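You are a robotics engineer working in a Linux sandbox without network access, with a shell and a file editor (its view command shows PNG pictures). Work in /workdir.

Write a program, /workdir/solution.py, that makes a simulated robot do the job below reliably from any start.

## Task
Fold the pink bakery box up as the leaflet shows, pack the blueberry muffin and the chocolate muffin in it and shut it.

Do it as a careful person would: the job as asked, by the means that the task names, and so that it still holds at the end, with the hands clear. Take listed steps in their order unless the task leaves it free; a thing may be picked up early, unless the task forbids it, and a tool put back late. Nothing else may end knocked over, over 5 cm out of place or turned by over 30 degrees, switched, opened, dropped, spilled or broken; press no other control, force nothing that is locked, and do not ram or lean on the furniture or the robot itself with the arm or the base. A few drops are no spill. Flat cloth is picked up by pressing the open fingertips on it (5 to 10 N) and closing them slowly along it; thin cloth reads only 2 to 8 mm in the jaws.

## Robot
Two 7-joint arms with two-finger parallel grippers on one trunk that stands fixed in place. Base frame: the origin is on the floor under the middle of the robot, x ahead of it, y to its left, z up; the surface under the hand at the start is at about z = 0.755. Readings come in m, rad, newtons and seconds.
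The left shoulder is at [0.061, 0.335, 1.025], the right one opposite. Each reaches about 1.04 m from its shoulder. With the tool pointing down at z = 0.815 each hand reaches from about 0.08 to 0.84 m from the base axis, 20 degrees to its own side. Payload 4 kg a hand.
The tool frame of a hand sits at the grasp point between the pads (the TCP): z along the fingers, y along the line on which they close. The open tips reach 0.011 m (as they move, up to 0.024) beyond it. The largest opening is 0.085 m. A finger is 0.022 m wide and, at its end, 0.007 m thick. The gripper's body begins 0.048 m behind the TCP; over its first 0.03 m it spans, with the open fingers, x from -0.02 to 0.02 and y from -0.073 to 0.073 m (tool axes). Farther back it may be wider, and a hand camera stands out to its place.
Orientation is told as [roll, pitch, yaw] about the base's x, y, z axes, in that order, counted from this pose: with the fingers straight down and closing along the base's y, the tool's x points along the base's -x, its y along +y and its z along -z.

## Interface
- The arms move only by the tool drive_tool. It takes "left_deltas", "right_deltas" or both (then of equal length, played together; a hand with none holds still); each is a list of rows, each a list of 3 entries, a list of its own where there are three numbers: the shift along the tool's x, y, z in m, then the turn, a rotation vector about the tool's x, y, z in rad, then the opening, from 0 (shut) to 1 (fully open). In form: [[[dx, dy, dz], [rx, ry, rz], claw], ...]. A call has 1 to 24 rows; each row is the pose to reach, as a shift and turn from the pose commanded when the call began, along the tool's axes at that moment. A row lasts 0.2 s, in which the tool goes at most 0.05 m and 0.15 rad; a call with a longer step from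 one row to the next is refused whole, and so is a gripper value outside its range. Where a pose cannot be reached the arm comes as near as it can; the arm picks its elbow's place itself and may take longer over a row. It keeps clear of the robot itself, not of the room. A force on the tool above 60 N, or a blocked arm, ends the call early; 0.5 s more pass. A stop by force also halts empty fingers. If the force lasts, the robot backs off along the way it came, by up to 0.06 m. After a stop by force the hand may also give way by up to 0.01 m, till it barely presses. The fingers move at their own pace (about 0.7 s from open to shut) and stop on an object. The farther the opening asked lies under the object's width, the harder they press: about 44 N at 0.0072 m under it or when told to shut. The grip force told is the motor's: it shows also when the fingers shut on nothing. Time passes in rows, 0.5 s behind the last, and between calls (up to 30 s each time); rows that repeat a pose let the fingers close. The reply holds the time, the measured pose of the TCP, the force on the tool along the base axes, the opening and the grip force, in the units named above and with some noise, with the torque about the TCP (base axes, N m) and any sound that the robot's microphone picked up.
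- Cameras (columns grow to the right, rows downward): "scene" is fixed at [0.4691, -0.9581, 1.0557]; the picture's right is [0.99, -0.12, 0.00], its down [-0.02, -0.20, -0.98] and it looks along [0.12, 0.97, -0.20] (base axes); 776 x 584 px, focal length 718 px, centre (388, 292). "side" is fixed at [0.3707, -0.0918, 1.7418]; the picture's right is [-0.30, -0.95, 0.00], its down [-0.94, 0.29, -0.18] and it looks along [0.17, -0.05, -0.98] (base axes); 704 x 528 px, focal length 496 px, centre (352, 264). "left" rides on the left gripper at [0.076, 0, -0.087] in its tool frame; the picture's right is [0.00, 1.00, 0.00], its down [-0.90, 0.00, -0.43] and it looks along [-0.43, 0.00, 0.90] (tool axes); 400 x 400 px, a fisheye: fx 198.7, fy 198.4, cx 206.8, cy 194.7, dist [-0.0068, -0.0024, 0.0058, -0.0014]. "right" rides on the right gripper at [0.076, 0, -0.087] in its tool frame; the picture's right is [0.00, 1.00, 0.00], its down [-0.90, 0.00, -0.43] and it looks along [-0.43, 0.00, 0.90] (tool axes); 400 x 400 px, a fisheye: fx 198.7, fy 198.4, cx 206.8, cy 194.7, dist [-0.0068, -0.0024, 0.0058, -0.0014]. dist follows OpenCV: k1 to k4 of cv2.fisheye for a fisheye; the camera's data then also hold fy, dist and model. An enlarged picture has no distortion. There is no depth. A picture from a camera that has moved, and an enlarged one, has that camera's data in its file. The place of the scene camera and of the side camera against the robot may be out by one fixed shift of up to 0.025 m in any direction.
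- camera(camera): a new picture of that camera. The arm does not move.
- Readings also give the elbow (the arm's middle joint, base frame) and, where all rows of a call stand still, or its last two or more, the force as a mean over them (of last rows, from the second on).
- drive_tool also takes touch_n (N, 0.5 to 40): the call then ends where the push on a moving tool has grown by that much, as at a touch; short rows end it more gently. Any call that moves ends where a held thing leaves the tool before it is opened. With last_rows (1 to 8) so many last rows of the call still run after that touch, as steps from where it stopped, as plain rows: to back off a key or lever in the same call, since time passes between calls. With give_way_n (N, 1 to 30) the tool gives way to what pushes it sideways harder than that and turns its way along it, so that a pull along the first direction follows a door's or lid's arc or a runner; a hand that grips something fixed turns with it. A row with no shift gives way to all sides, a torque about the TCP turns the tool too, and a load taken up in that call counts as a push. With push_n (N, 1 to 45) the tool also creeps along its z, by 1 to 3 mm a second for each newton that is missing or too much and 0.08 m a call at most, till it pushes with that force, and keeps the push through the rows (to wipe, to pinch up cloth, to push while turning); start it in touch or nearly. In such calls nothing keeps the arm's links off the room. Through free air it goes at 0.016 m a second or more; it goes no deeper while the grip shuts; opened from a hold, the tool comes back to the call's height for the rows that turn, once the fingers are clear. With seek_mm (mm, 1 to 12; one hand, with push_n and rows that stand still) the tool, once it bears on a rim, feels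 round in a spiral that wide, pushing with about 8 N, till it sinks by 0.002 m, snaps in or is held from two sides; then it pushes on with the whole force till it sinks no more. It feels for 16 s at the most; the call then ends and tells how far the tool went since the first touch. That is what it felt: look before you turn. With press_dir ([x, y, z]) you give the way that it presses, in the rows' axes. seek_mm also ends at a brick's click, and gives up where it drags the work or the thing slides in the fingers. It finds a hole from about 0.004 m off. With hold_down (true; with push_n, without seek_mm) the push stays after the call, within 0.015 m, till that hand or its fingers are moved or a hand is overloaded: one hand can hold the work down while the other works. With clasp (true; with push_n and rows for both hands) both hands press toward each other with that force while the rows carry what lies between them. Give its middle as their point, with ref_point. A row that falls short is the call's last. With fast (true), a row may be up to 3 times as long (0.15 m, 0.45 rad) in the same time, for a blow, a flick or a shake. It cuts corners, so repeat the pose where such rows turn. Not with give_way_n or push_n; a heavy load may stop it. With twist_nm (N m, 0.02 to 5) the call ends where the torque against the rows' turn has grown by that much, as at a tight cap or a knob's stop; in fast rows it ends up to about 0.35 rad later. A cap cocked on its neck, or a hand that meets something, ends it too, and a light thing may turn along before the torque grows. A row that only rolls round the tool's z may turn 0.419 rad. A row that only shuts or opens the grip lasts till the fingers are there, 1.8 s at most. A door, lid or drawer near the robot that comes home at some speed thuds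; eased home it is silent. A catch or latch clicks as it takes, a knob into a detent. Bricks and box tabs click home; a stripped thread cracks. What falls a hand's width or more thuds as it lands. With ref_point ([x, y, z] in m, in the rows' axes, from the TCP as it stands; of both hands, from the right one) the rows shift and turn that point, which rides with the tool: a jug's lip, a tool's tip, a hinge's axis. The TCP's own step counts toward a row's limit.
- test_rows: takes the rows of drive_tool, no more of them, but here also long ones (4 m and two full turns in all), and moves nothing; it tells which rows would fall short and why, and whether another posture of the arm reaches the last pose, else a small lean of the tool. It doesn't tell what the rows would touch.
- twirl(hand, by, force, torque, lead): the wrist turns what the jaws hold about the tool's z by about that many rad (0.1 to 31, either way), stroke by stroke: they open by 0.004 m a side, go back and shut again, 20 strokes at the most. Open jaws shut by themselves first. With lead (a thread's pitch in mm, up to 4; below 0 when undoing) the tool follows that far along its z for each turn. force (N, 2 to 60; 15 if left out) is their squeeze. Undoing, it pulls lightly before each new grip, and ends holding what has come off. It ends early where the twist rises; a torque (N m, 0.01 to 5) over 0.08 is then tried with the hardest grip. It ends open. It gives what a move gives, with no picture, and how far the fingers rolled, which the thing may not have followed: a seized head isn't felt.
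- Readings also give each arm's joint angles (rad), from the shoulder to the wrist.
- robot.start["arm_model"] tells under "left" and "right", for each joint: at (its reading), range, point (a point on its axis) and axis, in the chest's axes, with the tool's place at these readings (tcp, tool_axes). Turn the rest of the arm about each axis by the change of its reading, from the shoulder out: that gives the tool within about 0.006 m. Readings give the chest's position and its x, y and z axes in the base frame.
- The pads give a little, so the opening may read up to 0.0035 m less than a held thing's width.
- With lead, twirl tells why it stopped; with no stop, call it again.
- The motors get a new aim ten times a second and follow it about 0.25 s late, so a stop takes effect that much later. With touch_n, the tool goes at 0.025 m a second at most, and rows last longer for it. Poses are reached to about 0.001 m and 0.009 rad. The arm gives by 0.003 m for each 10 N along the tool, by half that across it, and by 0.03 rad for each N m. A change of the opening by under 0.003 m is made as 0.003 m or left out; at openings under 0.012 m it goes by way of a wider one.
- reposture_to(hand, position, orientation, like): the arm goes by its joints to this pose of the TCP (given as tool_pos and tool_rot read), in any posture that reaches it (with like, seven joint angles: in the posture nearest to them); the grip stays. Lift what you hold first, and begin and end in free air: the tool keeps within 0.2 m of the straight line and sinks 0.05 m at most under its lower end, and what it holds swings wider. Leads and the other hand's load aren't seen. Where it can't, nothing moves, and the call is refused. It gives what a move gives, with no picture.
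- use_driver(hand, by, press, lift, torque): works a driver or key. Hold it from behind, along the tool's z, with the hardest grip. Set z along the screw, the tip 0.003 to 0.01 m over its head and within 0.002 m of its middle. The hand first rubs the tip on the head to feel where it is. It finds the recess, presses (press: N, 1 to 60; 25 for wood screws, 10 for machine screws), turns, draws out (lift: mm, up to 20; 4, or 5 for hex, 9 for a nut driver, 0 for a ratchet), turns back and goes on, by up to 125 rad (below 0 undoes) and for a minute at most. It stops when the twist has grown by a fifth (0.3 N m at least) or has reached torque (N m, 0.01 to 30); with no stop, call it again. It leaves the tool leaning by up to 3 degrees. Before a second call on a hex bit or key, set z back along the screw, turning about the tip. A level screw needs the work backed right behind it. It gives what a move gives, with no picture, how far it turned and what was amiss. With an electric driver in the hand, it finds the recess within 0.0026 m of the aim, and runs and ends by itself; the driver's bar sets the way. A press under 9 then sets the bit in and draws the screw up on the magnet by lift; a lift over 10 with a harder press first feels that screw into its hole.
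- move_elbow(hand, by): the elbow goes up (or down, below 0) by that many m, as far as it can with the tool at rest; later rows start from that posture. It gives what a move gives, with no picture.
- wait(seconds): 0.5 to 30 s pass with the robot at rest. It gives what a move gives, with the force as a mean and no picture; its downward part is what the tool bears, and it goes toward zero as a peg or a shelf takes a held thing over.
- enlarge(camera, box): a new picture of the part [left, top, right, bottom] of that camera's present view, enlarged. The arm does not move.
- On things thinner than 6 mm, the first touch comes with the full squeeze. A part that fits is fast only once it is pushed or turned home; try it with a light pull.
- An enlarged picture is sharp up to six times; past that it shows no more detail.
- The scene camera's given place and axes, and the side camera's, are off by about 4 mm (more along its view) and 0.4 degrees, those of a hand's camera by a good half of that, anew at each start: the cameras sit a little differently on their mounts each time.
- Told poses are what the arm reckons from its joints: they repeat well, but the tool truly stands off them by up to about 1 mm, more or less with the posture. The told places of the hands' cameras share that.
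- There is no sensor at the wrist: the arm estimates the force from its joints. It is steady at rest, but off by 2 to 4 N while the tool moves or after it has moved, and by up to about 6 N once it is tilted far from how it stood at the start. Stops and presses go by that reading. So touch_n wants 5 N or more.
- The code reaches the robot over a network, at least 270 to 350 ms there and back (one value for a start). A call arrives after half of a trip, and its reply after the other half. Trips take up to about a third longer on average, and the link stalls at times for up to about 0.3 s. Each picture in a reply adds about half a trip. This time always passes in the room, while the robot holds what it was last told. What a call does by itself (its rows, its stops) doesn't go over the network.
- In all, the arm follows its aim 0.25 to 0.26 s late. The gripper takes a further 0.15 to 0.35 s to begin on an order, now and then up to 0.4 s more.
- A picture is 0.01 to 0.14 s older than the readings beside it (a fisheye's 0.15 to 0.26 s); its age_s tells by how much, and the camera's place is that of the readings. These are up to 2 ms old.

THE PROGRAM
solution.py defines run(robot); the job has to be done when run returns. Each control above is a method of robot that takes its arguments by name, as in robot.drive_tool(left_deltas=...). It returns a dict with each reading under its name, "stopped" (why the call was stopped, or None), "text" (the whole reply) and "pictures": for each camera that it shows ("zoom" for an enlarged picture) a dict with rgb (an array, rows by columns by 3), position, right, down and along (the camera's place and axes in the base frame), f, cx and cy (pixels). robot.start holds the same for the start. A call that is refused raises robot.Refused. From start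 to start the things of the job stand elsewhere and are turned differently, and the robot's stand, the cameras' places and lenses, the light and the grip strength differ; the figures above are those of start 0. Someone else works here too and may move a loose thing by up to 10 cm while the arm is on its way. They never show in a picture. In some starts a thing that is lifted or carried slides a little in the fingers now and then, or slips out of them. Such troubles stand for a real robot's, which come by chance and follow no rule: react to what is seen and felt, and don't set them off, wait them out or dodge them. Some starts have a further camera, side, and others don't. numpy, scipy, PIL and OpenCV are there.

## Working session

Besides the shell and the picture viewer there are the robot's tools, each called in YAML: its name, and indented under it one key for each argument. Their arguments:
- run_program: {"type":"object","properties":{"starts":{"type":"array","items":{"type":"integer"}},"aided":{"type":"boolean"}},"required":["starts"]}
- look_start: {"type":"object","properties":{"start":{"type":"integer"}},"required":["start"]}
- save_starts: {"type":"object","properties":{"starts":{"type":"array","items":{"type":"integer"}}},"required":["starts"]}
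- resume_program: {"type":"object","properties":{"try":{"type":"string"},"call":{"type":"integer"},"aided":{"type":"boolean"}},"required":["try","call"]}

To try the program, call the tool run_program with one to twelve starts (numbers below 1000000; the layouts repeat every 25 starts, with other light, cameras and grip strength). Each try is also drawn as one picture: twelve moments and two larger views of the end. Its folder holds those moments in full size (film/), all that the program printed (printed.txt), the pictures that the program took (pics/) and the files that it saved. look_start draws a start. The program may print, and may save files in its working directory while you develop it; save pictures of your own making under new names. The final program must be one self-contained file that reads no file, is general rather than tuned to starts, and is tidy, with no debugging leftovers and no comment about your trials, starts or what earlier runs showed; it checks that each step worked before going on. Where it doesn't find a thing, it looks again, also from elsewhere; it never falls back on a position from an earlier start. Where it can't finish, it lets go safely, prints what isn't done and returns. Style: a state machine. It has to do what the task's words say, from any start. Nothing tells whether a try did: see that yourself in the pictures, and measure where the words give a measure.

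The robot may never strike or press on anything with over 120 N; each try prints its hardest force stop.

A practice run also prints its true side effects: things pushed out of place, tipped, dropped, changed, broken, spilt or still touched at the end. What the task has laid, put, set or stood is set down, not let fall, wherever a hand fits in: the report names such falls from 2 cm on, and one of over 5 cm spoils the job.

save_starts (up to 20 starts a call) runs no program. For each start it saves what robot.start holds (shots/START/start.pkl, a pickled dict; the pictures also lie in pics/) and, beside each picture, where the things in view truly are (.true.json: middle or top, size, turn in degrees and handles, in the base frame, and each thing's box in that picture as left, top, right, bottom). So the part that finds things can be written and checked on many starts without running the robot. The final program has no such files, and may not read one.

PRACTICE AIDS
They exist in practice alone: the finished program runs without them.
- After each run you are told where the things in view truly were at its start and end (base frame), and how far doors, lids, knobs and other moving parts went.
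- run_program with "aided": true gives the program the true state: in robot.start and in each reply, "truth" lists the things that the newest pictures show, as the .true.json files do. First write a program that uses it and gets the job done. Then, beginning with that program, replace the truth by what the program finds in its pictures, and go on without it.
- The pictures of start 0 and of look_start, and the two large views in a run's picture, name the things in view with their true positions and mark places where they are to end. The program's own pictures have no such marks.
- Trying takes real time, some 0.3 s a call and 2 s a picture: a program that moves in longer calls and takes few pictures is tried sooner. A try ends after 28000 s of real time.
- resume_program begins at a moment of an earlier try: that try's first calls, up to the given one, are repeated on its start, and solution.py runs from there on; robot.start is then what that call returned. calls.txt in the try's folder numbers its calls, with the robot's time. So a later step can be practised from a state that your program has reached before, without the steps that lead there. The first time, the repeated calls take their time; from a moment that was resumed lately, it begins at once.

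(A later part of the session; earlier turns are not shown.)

```bash
cd /workdir; cat dev/model.py dev/des.py dev/dry.py; cat summ.py; python summ.py | head -30
```

```text
"""Offline geometry: blank, gripper, arm."""
import numpy as np, pickle, cv2
from scipy.spatial.transform import Rotation as Rot
def rv(v): return Rot.from_rotvec(v).as_matrix()
def mir(P): return [(-u,v) for u,v in P][::-1]
def arcpts(c,r,a0,a1,n): return [(c[0]+r*np.cos(a),c[1]+r*np.sin(a)) for a in np.radians(np.linspace(a0,a1,n))]
EAR=[(73.5,45.7),(108.5,45.7),(112.7,50),(112.7,88),(88,103.2),(73.5,104.2)]
WING=[(67.6,107.5),(76,108.7),(85,111.7),(94,116.7),(103,123.7),(112,132.7),(121.5,143.5),(121.5,166.5),(67.6,185.5)]
tk=[(63.5,190)]+arcpts((43.5,226),20,0,90,6)
PANELS={ # name: parent, pivot, axis, outline
'base':(None,None,None,[(-75.8,-43.5),(75.8,-43.5),(75.8,43.5),(-75.8,43.5)]),
'fw':('base',(0,-43.5),(-1,0),[(-73.5,-43.5),(-73.5,-105)]+arcpts((0,-105),10.5,180,0,7)+[(73.5,-105),(73.5,-43.5)]),
'bw':('base',(0,43.5),(1,0),[(-73.5,43.5),(73.5,43.5),(73.5,105.4),(-73.5,105.4)]),
'l':('bw',(0,105.4),(1,0),[(-67.6,105.4),(67.6,105.4),(67.6,190),(-67.6,190)]),
'tf':('l',(0,190),(1,0),tk+mir(tk))}
for s,k in((1,'r'),(-1,'l')):
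    m=(lambda P:P) if s>0 else mir
    PANELS[k+'fe']=('fw',(73.5*s,0),(0,-s),m([(u,-v) for u,v in EAR]))
    PANELS[k+'be']=('bw',(73.5*s,0),(0,-s),m(EAR))
    PANELS[k+'lw']=('l',(67.6*s,0),(0,-s),m(WING))
    PANELS[k+'ow']=('base',(75.8*s,0),(0,-s),m([(75.8,-44.5),(137.7,-44.5),(137.7,44.5),(75.8,44.5)]))
    PANELS[k+'wt']=(k+'ow',(137.7*s,0),(0,-s),m([(137.7,-41.5),(142.6,-41.3),(142.6,41.3),(137.7,41.5)]))
    PANELS[k+'iw']=(k+'wt',(142.6*s,0),(0,-s),m([(142.6,-41.3),(203.2,-38.4),(203.2,38.4),(142.6,41.3)]))
def fold(A):
    T={}
    for n,(par,pv,ax,_) in PANELS.items():
        if par is None: T[n]=(np.eye(3),np.array([0,0,0.8]));continue
        R=rv(np.radians(A.get(n,0))*np.array([*ax,0.]));p=np.array([*pv,0.]);Q,t=T[par]
        T[n]=(Q@R,Q@(p-R@p)+t)
    return T
def pt(A,n,u,v,w=0): Q,t=fold(A)[n];return Q@np.array([u,v,w])+t
_S={}
def samples(n,step=2.5):
    if n not in _S:
        P=np.array(PANELS[n][3],'f4');lo,hi=P.min(0),P.max(0)
        G=[(u,v) for u in np.arange(lo[0],hi[0],step) for v in np.arange(lo[1],hi[1],step) if cv2.pointPolygonTest(P,(float(u),float(v)),False)>0]
        for a,b in zip(P,np.roll(P,-1,0)):
            G+=[a+(b-a)*f for f in np.linspace(0,1,int(np.linalg.norm(b-a)/1.5)+2)]
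        _S[n]=np.c_[np.array(G),np.zeros(len(G))]
    return _S[n]
def tipz(w): return 10.4+np.sqrt(57.5**2-(w/2-5.7)**2)-44
def bar(a,b,hx,th):
    a=np.array([0,*a],float);b=np.array([0,*b],float);d=b-a;L=np.linalg.norm(d);d/=L
    return ((a+b)/2,np.column_stack([[1,0,0],np.cross(d,[1,0,0]),d]),np.array([hx,th,L/2+th*.8]))
def bx(x,y,z): return (np.array([sum(x),sum(y),sum(z)])/2,np.eye(3),np.abs([x[1]-x[0],y[1]-y[0],z[1]-z[0]])/2)
def gripper(width):
    w=width/2;t=tipz(width);G={}
    a=np.arctan2(37,44)-np.arctan2(w-5.7,t-10.4+44)
    dr=(30.6+31.7*np.cos(a-0.117),-84+31.7*np.sin(a-0.117))
    for s,k in((1,'+'),(-1,'-')):
        G['pad'+k]=bx((-11,11),(s*w,s*(w+7)),(t-37.5,t))
        G['fol'+k]=bx((-7.5,7.5),(s*(w+5),s*(w+13.5)),(t-45,t-6))
        G['hull'+k]=bar((s*(w+9.5),t-11),(s*(w+26),t-45),7.5,4)
        G['fol2'+k]=bar((s*(w+7.5),t-44.5),(s*(w+26),t-50),13.5,6.5)
        G['spr'+k]=bar((s*13.2,-78),(s*(w+7.5),t-44.5),18,6)
        G['cpl'+k]=bar((s*dr[0],dr[1]),(s*(w+26),t-50),14,6)
        G['drv'+k]=bar((s*30.6,-84),(s*dr[0],dr[1]),6,8)
        G['palm'+k]=bar((s*30,-80),(s*9,-57),15,11)
    G['palm']=bx((-15,15),(-20,20),(-96,-48))
    for i,an in enumerate((0,30,60)):
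        Q=rv([0,0,np.radians(an)])
        G['body%d'%i]=(np.array([0,0,-119]),Q,np.array([37,10,24.]));G['bodyb%d'%i]=(np.array([0,0,-119]),Q,np.array([10,37,24.]))
        G['wr%d'%i]=(np.array([0,0,-245]),Q,np.array([43,12,103.]));G['wrb%d'%i]=(np.array([0,0,-245]),Q,np.array([12,43,103.]))
    G['vision']=bx((35,80),(-45,45),(-166,-138))
    G['cam']=(np.array([82,0,-99.]),rv([0,-0.445,0]),np.array([13,14,13.]))
    G['stalk']=(np.array([55,0,-111.]),rv([0,-0.445,0]),np.array([20,6,5.]))
    G['box']=bx((-56,-31),(-18,18),(-118,-77))
    return G
def place(G,p,R): return {n:(p+R@c,R@Q,h) for n,(c,Q,h) in G.items()}
def sdf(B,P):
    c,Q,h=B;d=np.abs((P-c)@Q)-h
    return np.linalg.norm(np.maximum(d,0),axis=1)+np.minimum(d.max(1),0)
CORN=np.array([[i,j,k] for i in(-1,1) for j in(-1,1) for k in(-1,1)],float)
EDGES=[(a,b) for a in range(8) for b in range(a) if np.abs(CORN[a]-CORN[b]).sum()==2]
def corners(B): c,Q,h=B;return c+(CORN*h)@Q.T
def edgepts(B,step=5):
    C=corners(B);return np.vstack([C[a]+(C[b]-C[a])*np.linspace(0,1,int(np.linalg.norm(C[a]-C[b])/step)+2)[:,None] for a,b in EDGES])
def hand(tip,R,width=0,off=(0,0,0)):
    return place(gripper(width),np.array(tip,float)-R@(np.array([0,0,tipz(width)])+off),R)
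def clear(G,A,lim=6):
    T=fold(A);out={}
    for n in PANELS:
        P=samples(n)@T[n][0].T+T[n][1]
        d,g=min((sdf(B,P).min()-0.8,g) for g,B in G.items())
        if d<lim: out[n]=(round(float(d),1),g)
    d,g=min((corners(B)[:,2].min(),g) for g,B in G.items())
    if d<lim: out['table']=(round(float(d),1),g)
    return out
def apart(G,H):
    PG=np.vstack([edgepts(B) for B in G.values()]);PH=np.vstack([edgepts(B) for B in H.values()])
    a=min((sdf(B,PH).min(),g) for g,B in G.items());b=min((sdf(B,PG).min(),g) for g,B in H.items())
    return round(float(min(a[0],b[0])),1),a[1],b[1]
def draw(A,hands=(),az=-60,el=25,size=(420,380),scale=1.1,centre=(0,10,70),extra=()):
    a,e=np.radians([az,el]);f=np.array([np.cos(a)*np.cos(e),np.sin(a)*np.cos(e),np.sin(e)])
    r=np.array([-np.sin(a),np.cos(a),0]);u=np.cross(f,r);W,H=size
    im=np.full((H,W,3),245,'u1');zb=np.full((H,W),-1e9);Y,X=np.mgrid[:H,:W]
    def poly(P,col):
        P=P-centre;q=np.c_[W/2+scale*P@r,H/2-scale*P@u];d=P@f
        M=np.zeros((H,W),'u1');cv2.fillPoly(M,[np.round(q*16).astype('i4')],1,shift=4);cv2.polylines(M,[np.round(q*16).astype('i4')],True,2,shift=4)
        co=np.linalg.lstsq(np.c_[q,np.ones(len(q))],d,rcond=1e-3)[0];m=M>0
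        D=np.clip(co[0]*X[m]+co[1]*Y[m]+co[2],d.min(),d.max())+(M[m]==2)*.6;k=D>zb[m]
        yy,xx=Y[m][k],X[m][k];zb[yy,xx]=D[k];im[yy,xx]=np.where((M[yy,xx]==2)[:,None],20,col)
    T=fold(A)
    for n in PANELS:
        P=np.c_[np.array(PANELS[n][3]),np.zeros(len(PANELS[n][3]))]@T[n][0].T+T[n][1]
        nz=T[n][0][:,2]@f;poly(P,np.array([200,170,250] if nz>0 else [150,110,220])*(0.75+.25*abs(nz)))
    for G,col in zip(list(hands)+list(extra),([230,170,110],[110,200,130],[90,160,210],[90,160,210])):
        for B in G.values():
            C=corners(B)
            for ax in range(3):
                for s in(-1,1):
                    nz=s*B[1][:,ax]@f
                    if nz>0: i=np.where(CORN[:,ax]==s)[0][[0,1,3,2]];poly(C[i],np.array(col)*(.6+.4*nz))
    return im
AM=pickle.load(open('/workdir/shots/0/start.pkl','rb'))['arm_model']
def fk(h,q):
    m=AM[h];R=np.eye(3);t=np.zeros(3);ax=[];pp=[]
    for i in range(7):
        a=np.array(m['axis'][i]);p=np.array(m['point'][i]);ax.append(R@a);pp.append(R@p+t)
        Q=rv(a/np.linalg.norm(a)*(q[i]-m['at'][i]));t=t+R@(p-Q@p);R=R@Q
    up=np.array([0,0,1.0248])
    return R@m['tcp']+t+up,R@np.array(m['tool_axes']).T,np.array(ax),np.array(pp)+up
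def ik(h,p,R,q,n=60):
    q=np.array(q,float);lim=np.array(AM[h]['range'])
    for i in range(n):
        t,Q,ax,pp=fk(h,q);e=np.r_[p-t,0.3*Rot.from_matrix(R@Q.T).as_rotvec()]
        if np.linalg.norm(e)<2e-4: break
        J=np.vstack([np.cross(ax,t-pp).T,0.3*ax.T]);dq=J.T@np.linalg.solve(J@J.T+1e-4*np.eye(6),e)
        q=np.clip(q+dq*min(1,0.3/np.abs(dq).max()),lim[:,0],lim[:,1])
    return q,np.linalg.norm(e)
import sys;sys.path.insert(0,'/workdir/dev')
from core import *
import model as M
np.set_printoptions(precision=1,suppress=True,linewidth=200)
B0=Box(0,0,0);B0.c[2]=0
def G(P): return M.place(M.gripper(P.gap),P.p,P.R)
def show(tag,A,P,other=None,lim=6):
    print(tag,'tip',P.p+tip_length(P.gap)*P.R[:,2],M.clear(G(P),A,lim),other and M.apart(G(P),G(other)))
def pic(items,cols=4,**k):
    T=[M.draw(A,[G(p) for p in H],**k) for A,H in items]
    while len(T)%cols: T.append(T[0]*0)
    cv2.imwrite('/workdir/pics/m.png',np.vstack([np.hstack(T[i:i+cols]) for i in range(0,len(T),cols)]))
import sys,json,glob,pickle;sys.path.insert(0,'/workdir/dev')
import numpy as np, model as M
from scipy.spatial.transform import Rotation as Rot
R0=np.diag([-1.,1,-1])
def truth(s):
    T={}
    for f in sorted(glob.glob(f'/workdir/shots/{s}/pics/*.true.json')):
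        for t in json.load(open(f))['things']: T[t['name']]=t
    return list(T.values())
class Dry:
    class Refused(Exception): pass
    def __init__(s,n):
        s.start=pickle.load(open(f'/workdir/shots/{n}/start.pkl','rb'));s.start['truth']=truth(n)
        s.q={h:np.array(s.start[h+'_joint angles']) for h in('left','right')}
        s.P={h:(np.array(s.start[h+'_tool_pos']),Rot.from_euler('xyz',s.start[h+'_tool_rot']).as_matrix()@R0) for h in s.q}
        s.w={h:1. for h in s.q};s.t=0;s.n=0
    def reply(s):
        r=dict(s.start);r['text']='';r['time_s']=round(s.t,1)
        for h in s.q:
            r[h+'_tool_pos']=s.P[h][0].tolist();r[h+'_tool_rot']=Rot.from_matrix(s.P[h][1]@R0).as_euler('xyz').tolist();r[h+'_width']=s.w[h]*.085;r[h+'_joint angles']=s.q[h].tolist()
        return r
    def drive_tool(s,left_deltas=None,right_deltas=None,**k):
        D={h:d for h,d in(('left',left_deltas),('right',right_deltas)) if d};P0=dict(s.P);s.n+=1;bad={};gap=(99,)
        N=len(next(iter(D.values())))
        for i in range(N):
            for h,d in D.items():
                p,R=P0[h];a,b,c=d[i];s.P[h]=(p+R@a,R@M.rv(b));s.w[h]=c
                s.q[h],e=M.ik(h,*s.P[h],s.q[h])
                if e>1e-3: bad[h]=(i,round(e,3),np.round(s.q[h],2))
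            if i%3==0 or i==N-1:
                if np.linalg.norm(s.P['left'][0]-s.P['right'][0])<0.3:
                    gap=min(gap,M.apart(*[M.place(M.gripper(s.w[h]*85),s.P[h][0]*1000,s.P[h][1]) for h in s.q]))
        if bad: print('DRY call',s.n,'reach',bad)
        if gap[0]<28: print('DRY call',s.n,'gap',gap)
        s.t+=0.2*N+0.8
        return s.reply()
    def __getattr__(s,n): return lambda **k:s.reply()
if __name__=='__main__':
    import runpy,io,contextlib
    for n in sys.argv[1:]:
        f=io.StringIO();d=Dry(int(n))
        with contextlib.redirect_stdout(f): runpy.run_path('/workdir/solution.py')['run'](d)
        print('start',n,'calls',d.n,'t',round(d.t));print('\n'.join(l for l in f.getvalue().split('\n') if l.startswith('DRY')))
import json,sys,glob,pickle
import numpy as np
for s in range(40):
    T={}
    for f in sorted(glob.glob(f'shots/{s}/pics/*.true.json')):
        for t in json.load(open(f))['things']:
            t.pop('box',None);T[t['name']]=t
    d=pickle.load(open(f'shots/{s}/start.pkl','rb'))
    b=T.get('pink bakery box'); m=T.get('muffin board')
    print(s,'box',b['centre'],b['size'],b['yaw'],'board',m and (m['centre'][:2],m['yaw']),[ (n[:4],T[n]['centre'][:2],T[n]['size']) for n in T if 'muffin' in n and 'board' not in n], list(d['pictures']), [n for n in T if 'muffin' not in n and 'pink' not in n])
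0 box [0.513, -0.275, 0.756] [0.151, 0.087, 0.002] -46.0 board ([0.542, 0.056], -117.0) [('blue', [0.497, 0.079], [0.054, 0.054, 0.04]), ('choc', [0.586, 0.033], [0.054, 0.054, 0.04])] ['scene', 'right', 'left', 'side'] []
1 box [0.437, -0.045, 0.756] [0.151, 0.087, 0.002] -103.0 board ([0.559, 0.207], 73.0) [('blue', [0.607, 0.192], [0.054, 0.054, 0.04]), ('choc', [0.511, 0.221], [0.054, 0.054, 0.04])] ['scene', 'right', 'left', 'side'] []
2 box [0.542, -0.097, 0.756] [0.151, 0.087, 0.002] -108.0 board None [('blue', [0.65, 0.065], [0.054, 0.054, 0.04]), ('choc', [0.651, 0.165], [0.054, 0.054, 0.04])] ['scene', 'right', 'left', 'side'] []
3 box [0.556, -0.213, 0.756] [0.151, 0.087, 0.002] -96.0 board ([0.584, 0.131], -125.0) [('blue', [0.543, 0.16], [0.054, 0.054, 0.04]), ('choc', [0.625, 0.102], [0.054, 0.054, 0.04])] ['scene', 'right', 'left', 'side'] []
4 box [0.472, -0.221, 0.756] [0.151, 0.087, 0.002] -149.0 board ([0.52, 0.104], -99.0) [('blue', [0.47, 0.112], [0.054, 0.054, 0.04]), ('choc', [0.569, 0.097], [0.054, 0.054, 0.04])] ['scene', 'right', 'left', 'side'] []
5 box [0.549, -0.154, 0.756] [0.151, 0.087, 0.002] -65.0 board ([0.61, 0.191], -21.0) [('blue', [0.592, 0.144], [0.054, 0.054, 0.04]), ('choc', [0.627, 0.238], [0.054, 0.054, 0.04])] ['scene', 'right', 'left', 'side'] []
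6 box [0.509, -0.11, 0.756] [0.151, 0.087, 0.002] -111.0 board ([0.637, 0.196], 78.0) [('blue', [0.686, 0.186], [0.054, 0.054, 0.04]), ('choc', [0.588, 0.206], [0.054, 0.054, 0.04])] ['scene', 'right', 'left', 'side'] []
7 box [0.645, -0.171, 0.756] [0.151, 0.087, 0.002] -67.0 board ([0.692, 0.124], -77.0) [('blue', [0.643, 0.113], [0.054, 0.054, 0.04]), ('choc', [0.74, 0.135], [0.054, 0.054, 0.04])] ['scene', 'right', 'left', 'side'] []
8 box [0.499, -0.185, 0.756] [0.151, 0.087, 0.002] -68.0 board ([0.599, 0.194], -137.0) [('blue', [0.564, 0.231], [0.054, 0.054, 0.04]), ('choc', [0.633, 0.158], [0.054, 0.054, 0.04])] ['scene', 'right', 'left', 'side'] []
9 box [0.545, -0.127, 0.756] [0.151, 0.087, 0.002] -34.0 board ([0.587, 0.167], 113.0) [('blue', [0.633, 0.186], [0.054, 0.054, 0.04]), ('choc', [0.541, 0.147], [0.054, 0.054, 0.04])] ['scene', 'right', 'left', 'side'] []
10 box [0.46, -0.143, 0.756] [0.151, 0.087, 0.002] -51.0 board ([0.517, 0.183], -64.0) [('blue', [0.472, 0.162], [0.054, 0.054, 0.04]), ('choc', [0.563, 0.205], [0.054, 0.054, 0.04])] ['scene', 'right', 'left', 'side'] []
11 box [0.492, -0.184, 0.756] [0.151, 0.087, 0.002] -79.0 board ([0.521, 0.182], -99.0) [('blue', [0.472, 0.189], [0.054, 0.054, 0.04]), ('choc', [0.57, 0.174], [0.054, 0.054, 0.04])] ['scene', 'right', 'left', 'side'] []
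12 box [0.498, -0.123, 0.756] [0.151, 0.087, 0.002] -74.0 board ([0.521, 0.186], 47.0) [('blue', [0.558, 0.152], [0.054, 0.054, 0.04]), ('choc', [0.485, 0.22], [0.054, 0.054, 0.04])] ['scene', 'right', 'left', 'side'] []
13 box [0.45, -0.239, 0.756] [0.151, 0.087, 0.002] -110.0 board ([0.533, 0.043], -75.0) [('blue', [0.485, 0.03], [0.054, 0.054, 0.04]), ('choc', [0.581, 0.055], [0.054, 0.054, 0.04])] ['scene', 'right', 'left', 'side'] []
14 box [0.462, -0.096, 0.756] [0.151, 0.087, 0.002] -115.0 board None [('blue', [0.572, 0.134], [0.054, 0.054, 0.04]), ('choc', [0.579, 0.234], [0.054, 0.054, 0.04])] ['scene', 'right', 'left', 'side'] []
15 box [0.523, -0.042, 0.756] [0.151, 0.087, 0.002] -109.0 board ([0.617, 0.242], -118.0) [('blue', [0.573, 0.266], [0.054, 0.054, 0.04]), ('choc', [0.661, 0.219], [0.054, 0.054, 0.04])] ['scene', 'right', 'left', 'side'] []
16 box [0.501, -0.112, 0.756] [0.151, 0.087, 0.002] -78.0 board ([0.499, 0.197], 142.0) [('blue', [0.53, 0.237], [0.054, 0.054, 0.04]), ('choc', [0.468, 0.158], [0.054, 0.054, 0.04])] ['scene', 'right', 'left', 'side'] []
17 box [0.471, -0.234, 0.756] [0.151, 0.087, 0.002] -110.0 board ([0.572, 0.131], 5.0) [('blue', [0.577, 0.081], [0.054, 0.054, 0.04]), ('choc', [0.568, 0.181], [0.054, 0.054, 0.04])] ['scene', 'right', 'left', 'side'] []
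18 box [0.45, -0.042, 0.756] [0.151, 0.087, 0.002] -90.0 board ([0.502, 0.218], 113.0) [('blue', [0.548, 0.237], [0.054, 0.054, 0.04]), ('choc', [0.456, 0.199], [0.054, 0.054, 0.04])] ['scene', 'right', 'left', 'side'] []
19 box [0.474, -0.151, 0.756] [0.151, 0.087, 0.002] -80.0 board ([0.579, 0.128], -96.0) [('blue', [0.53, 0.133], [0.054, 0.054, 0.04]), ('choc', [0.629, 0.122], [0.054, 0.054, 0.04])] ['scene', 'right', 'left', 'side'] []
20 box [0.471, -0.134, 0.756] [0.151, 0.087, 0.002] -104.0 board ([0.536, 0.158], -95.0) [('blue', [0.486, 0.162], [0.054, 0.054, 0.04]), ('choc', [0.586, 0.154], [0.054, 0.054, 0.04])] ['scene', 'right', 'left', 'side'] []
21 box [0.486, -0.151, 0.756] [0.151, 0.087, 0.002] -85.0 board ([0.585, 0.137], 132.0) [('blue', [0.622, 0.17], [0.054, 0.054, 0.04]), ('choc', [0.548, 0.103], [0.054, 0.054, 0.04])] ['scene', 'right', 'left', 'side'] []
22 box [0.506, -0.135, 0.756] [0.151, 0.087, 0.002] -91.0 board ([0.528, 0.157], -96.0) [('blue', [0.478, 0.162], [0.054, 0.054, 0.04]), ('choc', [0.577, 0.152], [0.054, 0.054, 0.04])] ['scene', 'right', 'left', 'side'] []
23 box [0.493, -0.063, 0.756] [0.151, 0.087, 0.002] -52.0 board ([0.546, 0.244], -107.0) [('blue', [0.498, 0.259], [0.054, 0.054, 0.04]), ('choc', [0.594, 0.23], [0.054, 0.054, 0.04])] ['scene', 'right', 'left', 'side'] []
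24 box [0.485, -0.242, 0.756] [0.151, 0.087, 0.002] -60.0 board ([0.533, 0.09], -96.0) [('blue', [0.483, 0.095], [0.054, 0.054, 0.04]), ('choc', [0.583, 0.085], [0.054, 0.054, 0.04])] ['scene', 'right', 'left', 'side'] []
25 box [0.513, -0.275, 0.756] [0.151, 0.087, 0.002] -46.0 board ([0.542, 0.056], -117.0) [('blue', [0.497, 0.079], [0.054, 0.054, 0.04]), ('choc', [0.586, 0.033], [0.054, 0.054, 0.04])] ['scene', 'right', 'left', 'side'] []
26 box [0.437, -0.045, 0.756] [0.151, 0.087, 0.002] -103.0 board ([0.559, 0.207], 73.0) [('blue', [0.607, 0.192], [0.054, 0.054, 0.04]), ('choc', [0.511, 0.221], [0.054, 0.054, 0.04])] ['scene', 'right', 'left', 'side'] []
27 box [0.542, -0.097, 0.756] [0.151, 0.087, 0.002] -108.0 board None [('blue', [0.65, 0.066], [0.054, 0.054, 0.04]), ('choc', [0.651, 0.165], [0.054, 0.054, 0.04])] ['scene', 'right', 'left', 'side'] []
28 box [0.557, -0.212, 0.756] [0.151, 0.087, 0.002] -96.0 board None [('blue', [0.543, 0.16], [0.054, 0.054, 0.04]), ('choc', [0.625, 0.103], [0.054, 0.054, 0.04])] ['scene', 'right', 'left', 'side'] []
29 box [0.472, -0.221, 0.756] [0.151, 0.087, 0.002] -149.0 board ([0.52, 0.104], -99.0) [('blue', [0.47, 0.112], [0.054, 0.054, 0.04]), ('choc', [0.569, 0.097], [0.054, 0.054, 0.04])] ['scene', 'right', 'left', 'side'] []
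```

```bash
cd /workdir; grep -n "muffin" dev/e*.py | cut -c1-160 | head -30; cat shots/22/pics/000_side.true.json 2>/dev/null | head -c 3000; ls shots/22/pics; ls runs/038_start22; cat mk.sh
```

```text
dev/e10.py:3:    g={478:45,497:43}.get(round(T['blueberry muffin']['centre'][0]*1000),41)
dev/e10.py:4:    for n in ('blueberry muffin','chocolate muffin'):
dev/e8.py:9:def muffin(j):
dev/e8.py:16:def run(robot): stages(robot,[letgo,side_left,splay,muffin],('027_start22','side_right'),106,True)
dev/e9.py:7:        if n.endswith('muffin'): print(n,j.box.R.T@(np.array(t['centre'])*1000-j.box.c),t.get('tilt'))
{"time_s": 0.0, "things": [{"name": "pink bakery box", "centre": [0.506, -0.135, 0.756], "size": [0.151, 0.087, 0.002], "yaw": -91.0, "tilt": 0, "foot_top_z": [0.755, 0.757], "box": [366, 267, 449, 312]}, {"name": "blueberry muffin", "centre": [0.478, 0.162, 0.787], "size": [0.054, 0.054, 0.04], "yaw": 84.0, "tilt": 0, "foot_top_z": [0.767, 0.806], "box": [227, 283, 257, 312]}, {"name": "pink bakery box inside", "top": [0.51, -0.135, 0.757], "size": [0.112, 0.061], "yaw": -91.0}, {"name": "chocolate muffin", "centre": [0.577, 0.152, 0.787], "size": [0.054, 0.054, 0.04], "yaw": 124.0, "tilt": 0, "foot_top_z": [0.767, 0.806], "box": [235, 233, 265, 262]}, {"name": "muffin board", "centre": [0.528, 0.157, 0.761], "size": [0.11, 0.22, 0.012], "yaw": -96.0, "tilt": 0, "foot_top_z": [0.755, 0.767], "box": [209, 223, 286, 338]}, {"name": "pink bakery box right outer wall", "centre": [0.505, -0.242, 0.756], "moves": "turns", "axis": [-1.0, 0.01, 0.0], "pivot": [0.505, -0.211, 0.756], "now": -0.0, "shut_open": [90.0, 0.0], "box": [446, 267, 483, 313]}, {"name": "pink bakery box right wall top", "centre": [0.504, -0.275, 0.756], "moves": "turns", "axis": [-1.0, 0.01, 0.0], "pivot":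 [0.504, -0.273, 0.756], "now": -0.0, "shut_open": [90.0, 0.0], "box": [480, 269, 485, 311]}, {"name": "pink bakery box right front ear", "centre": [0.432, -0.226, 0.756], "handles": [[0.436, -0.239, 0.756]], "moves": "turns", "axis": [-1.0, 0.01, 0.0], "pivot": [0.43, -0.208, 0.756], "now": -0.0, "shut_open": [90.0, 0.0], "box": [447, 313, 470, 344]}, {"name": "pink bakery box right inner wall", "centre": [0.504, -0.308, 0.756], "handles": [[0.504, -0.331, 0.756]], "moves": "turns", "axis": [-1.0, 0.01, 0.0], "pivot": [0.504, -0.278, 0.756], "now": -0.0, "shut_open": [90.0, 0.0], "box": [482, 269, 518, 311]}, {"name": "pink bakery box right back ear", "centre": [0.577, -0.228, 0.756], "handles": [[0.574, -0.241, 0.756]], "moves": "turns", "axis": [-1.0, 0.01, 0.0], "pivot": [0.58, -0.209, 0.756], "now": 0.0, "shut_open": [90.0, 0.0], "box": [444, 239, 466, 267]}, {"name": "pink bakery box front wall", "centre": [0.432, -0.134, 0.756], "moves": "turns", "axis": [0.01, 1.0, 0.0], "pivot": [0.462, -0.135, 0.756], "now": 0.0, "shut_open": [90.0, 0.0], "box": [366, 311, 449, 345]}, {"name": "pink bakery box left inner wall", "centre": [0.508, 0.038, 0.756], "handles": [[0.508, 0.061, 0.756]], "moves": "turns", "axis": [1.0, -0.01, 0.0], "pivot": [0.507, 0.008, 0.756], "now": -0.0, "shut_open": [90.0, 0.0], "box": [295, 268, 330, 310]}, {"name": "pink bakery box back wall", "centre": [0.58, -0.136, 0.756], "moves": "turns", "axis": [-0.01, -1.0, 0.0], "pivot": [0.549, -0.135, 0.756], "now": -0.0, "shut_open": [90.0, 0.0], "box": [366, 237, 445, 268]}, {"name": "pink bakery box right lid wing", "centre": [0.653, -0.227, 0.756], "handles": [[0.66, -0.25, 0.756]], "moves": "turns", "axis": [-1.0, 0.01, 0.0], "pivot": [0.652, -0.204, 0.756], "now": 0.0, "shut_open": [90.0, 0.0],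 "box": [4000_left.json
000_left.png
000_left.true.json
000_right.json
000_right.png
000_right.true.json
000_scene.json
000_scene.png
000_scene.true.json
000_side.json
000_side.png
000_side.true.json
calls.txt
film
film.png
pics
printed.txt
solution.py
#!/bin/bash
cd /workdir; cat "$@" > solution.py; python3 -m py_compile solution.py
```

```bash
cd /workdir; cat dev/e9.py dev/e11.py dev/harness.py; python - <<'E'
import json
for t in json.load(open('shots/22/pics/000_side.true.json'))['things']: print(t['name'],t.get('now'),t.get('shut_open'))
E
tail -30 runs/038_start22/printed.txt | cut -c1-250
```

```text
def put(j,u,h,g):
    B=j.box;R=attitude(0,0,180)
    j.go({LEFT:[B.pose(LEFT,(u,8,130),R,g),B.pose(LEFT,(u,13,70),R,g,25),B.pose(LEFT,(u,14,h+2.6),R,g,10)]});j.truth('in');print(j.arms.read(LEFT,'grasp_force'))
    j.zoom('scene',(0,0,50),250)
    j.go({LEFT:[B.pose(LEFT,(u,15,h+2.6),R,56)]*4+[B.pose(LEFT,(u,15,60),R,56,10),B.pose(LEFT,(u,5,130),R,56)]});j.truth('out',update=True)
    for n,t in j.spy.T.items():
        if n.endswith('muffin'): print(n,j.box.R.T@(np.array(t['centre'])*1000-j.box.c),t.get('tilt'))
def first(j):
    j.box=Box(406,-155,-93);H=j.arms.aim[LEFT]._replace(gap=45);j.arms.aim[RIGHT]=j.arms.aim[RIGHT]._replace(gap=0)
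    j.go({LEFT:[H]*3+[H._replace(p=H.p+80*W)]});print(j.arms.measured(LEFT).gap,j.arms.read(LEFT,'grasp_force'))
    put(j,-29,14,45)
def second(j):
    B=j.box;R=attitude(0,0,180);M=Box(577,152,B.yaw)
    j.go({LEFT:[M.pose(LEFT,(0,0,130),R,75),M.pose(LEFT,(0,0,12+19),R,75,25)]})
    j.go({LEFT:[M.pose(LEFT,(0,0,12+19),R,45)]*5});print(j.arms.measured(LEFT).gap,j.arms.read(LEFT,'grasp_force'))
    j.go({LEFT:[M.pose(LEFT,(0,0,130),R,45,25),B.pose(LEFT,(170,0,130),R,45)]});print(j.arms.measured(LEFT).gap,j.arms.read(LEFT,'grasp_force'))
    put(j,29,19,45)
    j.go({LEFT:B.pose(LEFT,(150,-25,130),attitude(20,10,200),40)});j.zoom('side',(0,0,30),220)
def run(robot): stages(robot,[first,second],('029_start22','end'),149,True)
FINGER=np.array([(i*x,y,z) for x,y,z in ((11,0,0),(11,7,0),(7.5,13.5,-6)) for i in (-1,1)])
def straddle(hinge,out,a,depth,R,widest=70):
    """near finger on a flap at angle a, far finger behind the lid"""
    normal=V*cos(a)+out*sin(a);corners=FINGER*[1,-np.sign(R[1,1]),1]@R.T
    first=hinge+depth*(out*cos(a)-V*sin(a))+normal*(.8-(corners@normal).min())
    gap=widest if a<120 else hinge[1]+.8-first[1]
    if 90<a<120: gap=widest+(a-90)/30*(depth-widest)
    return first+V*gap/2,R,gap
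LV=47.5
def report(j,tag): j.truth(tag,cams=('side','scene'))
def sidehold(j):
    B=j.box;R=attitude(0,25,270)
    j.go({LEFT:[B.pose(LEFT,(80,-55,110),R,30),B.pose(LEFT,(73.4,-40,80),R,30),B.pose(LEFT,(73.4,-24,47),R,30,15)]+[B.pose(LEFT,(73.4,-24,47),R,g) for g in (15,0,0,0)]});report(j,('hold',j.arms.measured(LEFT).gap))
def sidefree(j):
    B=j.box;R=attitude(0,25,270)
    j.go({LEFT:[B.pose(LEFT,(73.4,-24,47),R,25)]*4+[B.pose(LEFT,(73.4,-50,100),R,25)]})
def clamp(j):
    j.box=B=Box(408,-153,-93);j.arms.aim[RIGHT]=j.arms.aim[RIGHT]._replace(gap=0);sidehold(j)
    def at(u,b,l,g,step=20):
        p=np.array([u,43.5+61.9*cos(b)+21*cos(b+l),.8+61.9*sin(b)+21*sin(b+l)])
        return B.pose(RIGHT,p,attitude(85,b+l-90,180),g,step)
    j.go({RIGHT:[at(170,66,0,60,45),at(130,66,0,60,45),at(56,66,0,60)]+[at(56,66,0,g) for g in (40,20,0,0,0)]});report(j,'clamped');j.zoom('side',(0,40,80),260)
    j.go({RIGHT:[at(56,b,l,0,5) for b,l in ((74,0),(80,2),(86,4))]});report(j,'upright');sidefree(j);report(j,'free')
def tuck(j):
    B=j.box;R=attitude(15,0,180);hinge=np.array([5,LV,147.2])
    way=[B.pose(LEFT,*straddle(hinge,W,a,35,R),14) for a in (0,15,30,45,60,75,90,105,120,135,150,163)]
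    j.go({LEFT:[B.pose(LEFT,(60,-30,220),R,70),B.pose(LEFT,(20,110,220),R,70),B.pose(LEFT,(5,110,182),R,70)]+way[:7]});report(j,90)
    j.go({LEFT:way[7:]+way[-1:]*3});report(j,163);j.wait(4)
    j.go({LEFT:[way[i] for i in (10,9,8,7,6)]+[way[6]._replace(p=way[6].p+40*W,step=45)]});report(j,'rest')
def wing(j,hand):
    B=j.box;R=attitude(75,0,180);hinge=np.array([67.6,LV,110])
    way=[B.pose(hand,*straddle(hinge,U,a,33,R),14) for a in (0,15,30,45,60,75,90,105,120,135,150,163)]
    j.go({hand:[B.pose(hand,(150,40,170),R,70),B.pose(hand,(150,115,120),R,70),B.pose(hand,(100,115,110),R,70)]+way[:5]});report(j,60)
    j.go({hand:way[5:]+way[-1:]*3});report(j,163);j.wait(4)
    j.go({hand:[way[i] for i in (10,9,8,7,6)]+[B.pose(hand,(150,45,120),R,70)]});report(j,'rest')
def wing_left(j):
    wing(j,LEFT);B=j.box;j.go({LEFT:B.pose(LEFT,(150,-50,120),attitude(30,10,230),30)});sidehold(j)
    H=j.arms.aim[RIGHT];j.go({RIGHT:[H._replace(gap=50)]*4+[H._replace(gap=50,p=H.p+90*B.R[:,0],step=45)]});report(j,'unclamped')
def wing_right(j):
    wing(j,RIGHT);B=j.box;sidefree(j);j.go({RIGHT:B.pose(RIGHT,(200,30,150),attitude(30,0,180),70)});j.truth('free',cams=('side','scene'),update=True);j.zoom('scene',(0,0,70),300)
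def run(robot): stages(robot,[clamp,tuck,wing_left,wing_right],('030_start22','end'),166,True)

import re, pickle, os, sys, json
np.set_printoptions(precision=1, suppress=True, linewidth=200)
class Spy:
    def __init__(s, robot):
        s.r = robot; s.start = robot.start; s.n = 0; s.T = {}; s.Refused = robot.Refused; s.note(robot.start); s.last = robot.start
    def note(s, r):
        for t in r.get('truth') or []: s.T[t['name'].replace('pink bakery box ', '')] = t
    def __getattr__(s, name):
        def f(**k):
            r = getattr(s.r, name)(**k); s.n += 1; s.note(r); s.last = r
            if r.get('stopped'): print('STOP', s.n, r['stopped'])
            ex = [l[:160] for l in r['text'].split('\n') if l and not re.match(r'(left|right)_(tool_|contact|ft_|mean|width|grasp|joint|elbow)|chest|time_s', l) and 'joints allow' not in l]
            if ex and name not in ('camera', 'enlarge'): print('  TXT', s.n, ex)
            if 'out of reach' in r['text'] and name == 'drive_tool': raise RuntimeError('reach')
            return r
        return f
class Job:
    def __init__(s, robot):
        s.spy = Spy(robot); s.arms = Arms(s.spy); s.go = s.arms.go; s.cams = robot.start.get('pictures'); s.box = None
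    def truth(s, tag='', cams=('side',), update=False):
        s.spy.T = {}
        for c in cams: s.arms.call('camera', camera=c)
        ab = lambda n: ''.join(w[0] for w in n.split())
        t = s.spy.T.get('pink bakery box')
        s.A = {ab(n): t['now'] for n, t in s.spy.T.items() if 'now' in t}
        rel = t and s.box and (s.box.R.T @ (np.array(t['centre']) * 1000 - s.box.c))
        print(f'[{s.spy.n}]', tag, ' '.join(f"{n}={a:.0f}" for n, a in sorted(s.A.items()) if abs(a) > .6), '|', rel, t and (t['yaw'], t['tilt']),
              'F', s.arms.read(LEFT, 'contact_force'), s.arms.read(RIGHT, 'contact_force'))
        if update and t: s.box = Box(t['centre'][0] * 1000, t['centre'][1] * 1000, t['yaw'])
    def zoom(s, cam, uvw, size=300):
        c = s.cams[cam]; d = s.box.point(uvw) / 1000 - c['position']; z = d @ np.array(c['along'])
        x = c['cx'] + c['f'] * (d @ np.array(c['right'])) / z; y = c['cy'] + c['f'] * (d @ np.array(c['down'])) / z
        w = size / 2000 * c['f'] / z; H, Wd = c['rgb'].shape[:2]
        s.arms.call('enlarge', camera=cam, box=[int(max(0, x - w)), int(max(0, y - w * .75)), int(min(Wd, x + w)), int(min(H, y + w * .75))])
    def wait(s, t): s.arms.call('wait', seconds=t)
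def stages(robot, todo, resume=None, resume_call=0, fresh=False):
    j = Job(robot)
    if resume:
        d = pickle.load(open('/workdir/runs/%s/ck_%s.pkl' % resume, 'rb'))
        j.arms.aim = j.arms.aim if fresh else {h: Pose(*p) for h, p in d['aim'].items()}; j.box = d['box'] and Box(*d['box']); j.spy.n = resume_call; j.cams = d['cams']
    for f in todo:
        pickle.dump(dict(aim={h: tuple(p) for h, p in j.arms.aim.items()}, box=j.box and (j.box.x, j.box.y, j.box.yaw), n=j.spy.n, cams=j.cams), open('ck_%s.pkl' % f.__name__, 'wb'))
        print('==', f.__name__, 'call', j.spy.n, 't', j.arms.reply['time_s'])
        f(j)
    pickle.dump(dict(aim={h: tuple(p) for h, p in j.arms.aim.items()}, box=j.box and (j.box.x, j.box.y, j.box.yaw), n=j.spy.n, cams=j.cams), open('ck_end.pkl', 'wb'))
    print('== end call', j.spy.n, 't', j.arms.reply['time_s'])

pink bakery box None None
blueberry muffin None None
pink bakery box inside None None
chocolate muffin None None
muffin board None None
pink bakery box right outer wall -0.0 [90.0, 0.0]
pink bakery box right wall top -0.0 [90.0, 0.0]
pink bakery box right front ear -0.0 [90.0, 0.0]
pink bakery box right inner wall -0.0 [90.0, 0.0]
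pink bakery box right back ear 0.0 [90.0, 0.0]
pink bakery box front wall 0.0 [90.0, 0.0]
pink bakery box left inner wall -0.0 [90.0, 0.0]
pink bakery box back wall -0.0 [90.0, 0.0]
pink bakery box right lid wing 0.0 [90.0, 0.0]
pink bakery box left wall top -0.0 [90.0, 0.0]
pink bakery box lid -0.0 [90.0, 0.0]
[3] backed bw=91 fw=91 l=70 lfe=89 liw=95 llw=96 low=90 lwt=84 riw=96 rlw=97 row=90 rwt=83 tf=108 | [-0.2  3.   1. ] (-93.0, 0) F [0.2 0.7 0.1] [ 1.1 -1.6 -1.7]
[7] let go bw=91 fw=81 l=69 llw=96 low=90 lwt=84 riw=96 rlw=97 row=90 rwt=83 tf=100 | [0.9 1.1 1. ] (-88.0, 0) F [3.1 0.4 0.6] [ 0.7 -2.2 -1.1]
[11] 92 bw=91 fw=82 l=92 llw=96 low=90 lwt=84 rfe=89 riw=96 rlw=97 row=90 rwt=83 tf=88 | [0.9 1.1 1. ] (-88.0, 0) F [-0.3  1.9  6.4] [ 1.3 -1.8 -1.1]
[16] free bw=91 fw=82 l=92 liw=95 llw=96 low=90 lwt=84 rfe=89 riw=96 rlw=97 row=90 rwt=83 tf=88 | [0.9 1.1 1. ] (-88.0, 0) F [ 0.1 -0.1 -2.3] [ 0.6 -1.8 -1.1]
[20] off bw=91 fw=82 l=92 liw=95 llw=96 low=90 lwt=84 rfe=89 riw=96 rlw=97 row=90 rwt=83 tf=88 | [0.9 1.1 1. ] (-88.0, 0) F [-0.3 -0.6 -2.2] [ 1.5 -0.3 -0.9]
[23] later bw=91 fw=82 l=92 liw=95 llw=96 low=90 lwt=84 rfe=89 riw=96 rlw=97 row=90 rwt=83 tf=88 | [0.9 1.1 1. ] (-88.0, 0) F [-0.3 -0.6 -2.2] [ 1.7  0.  -1.1]
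```

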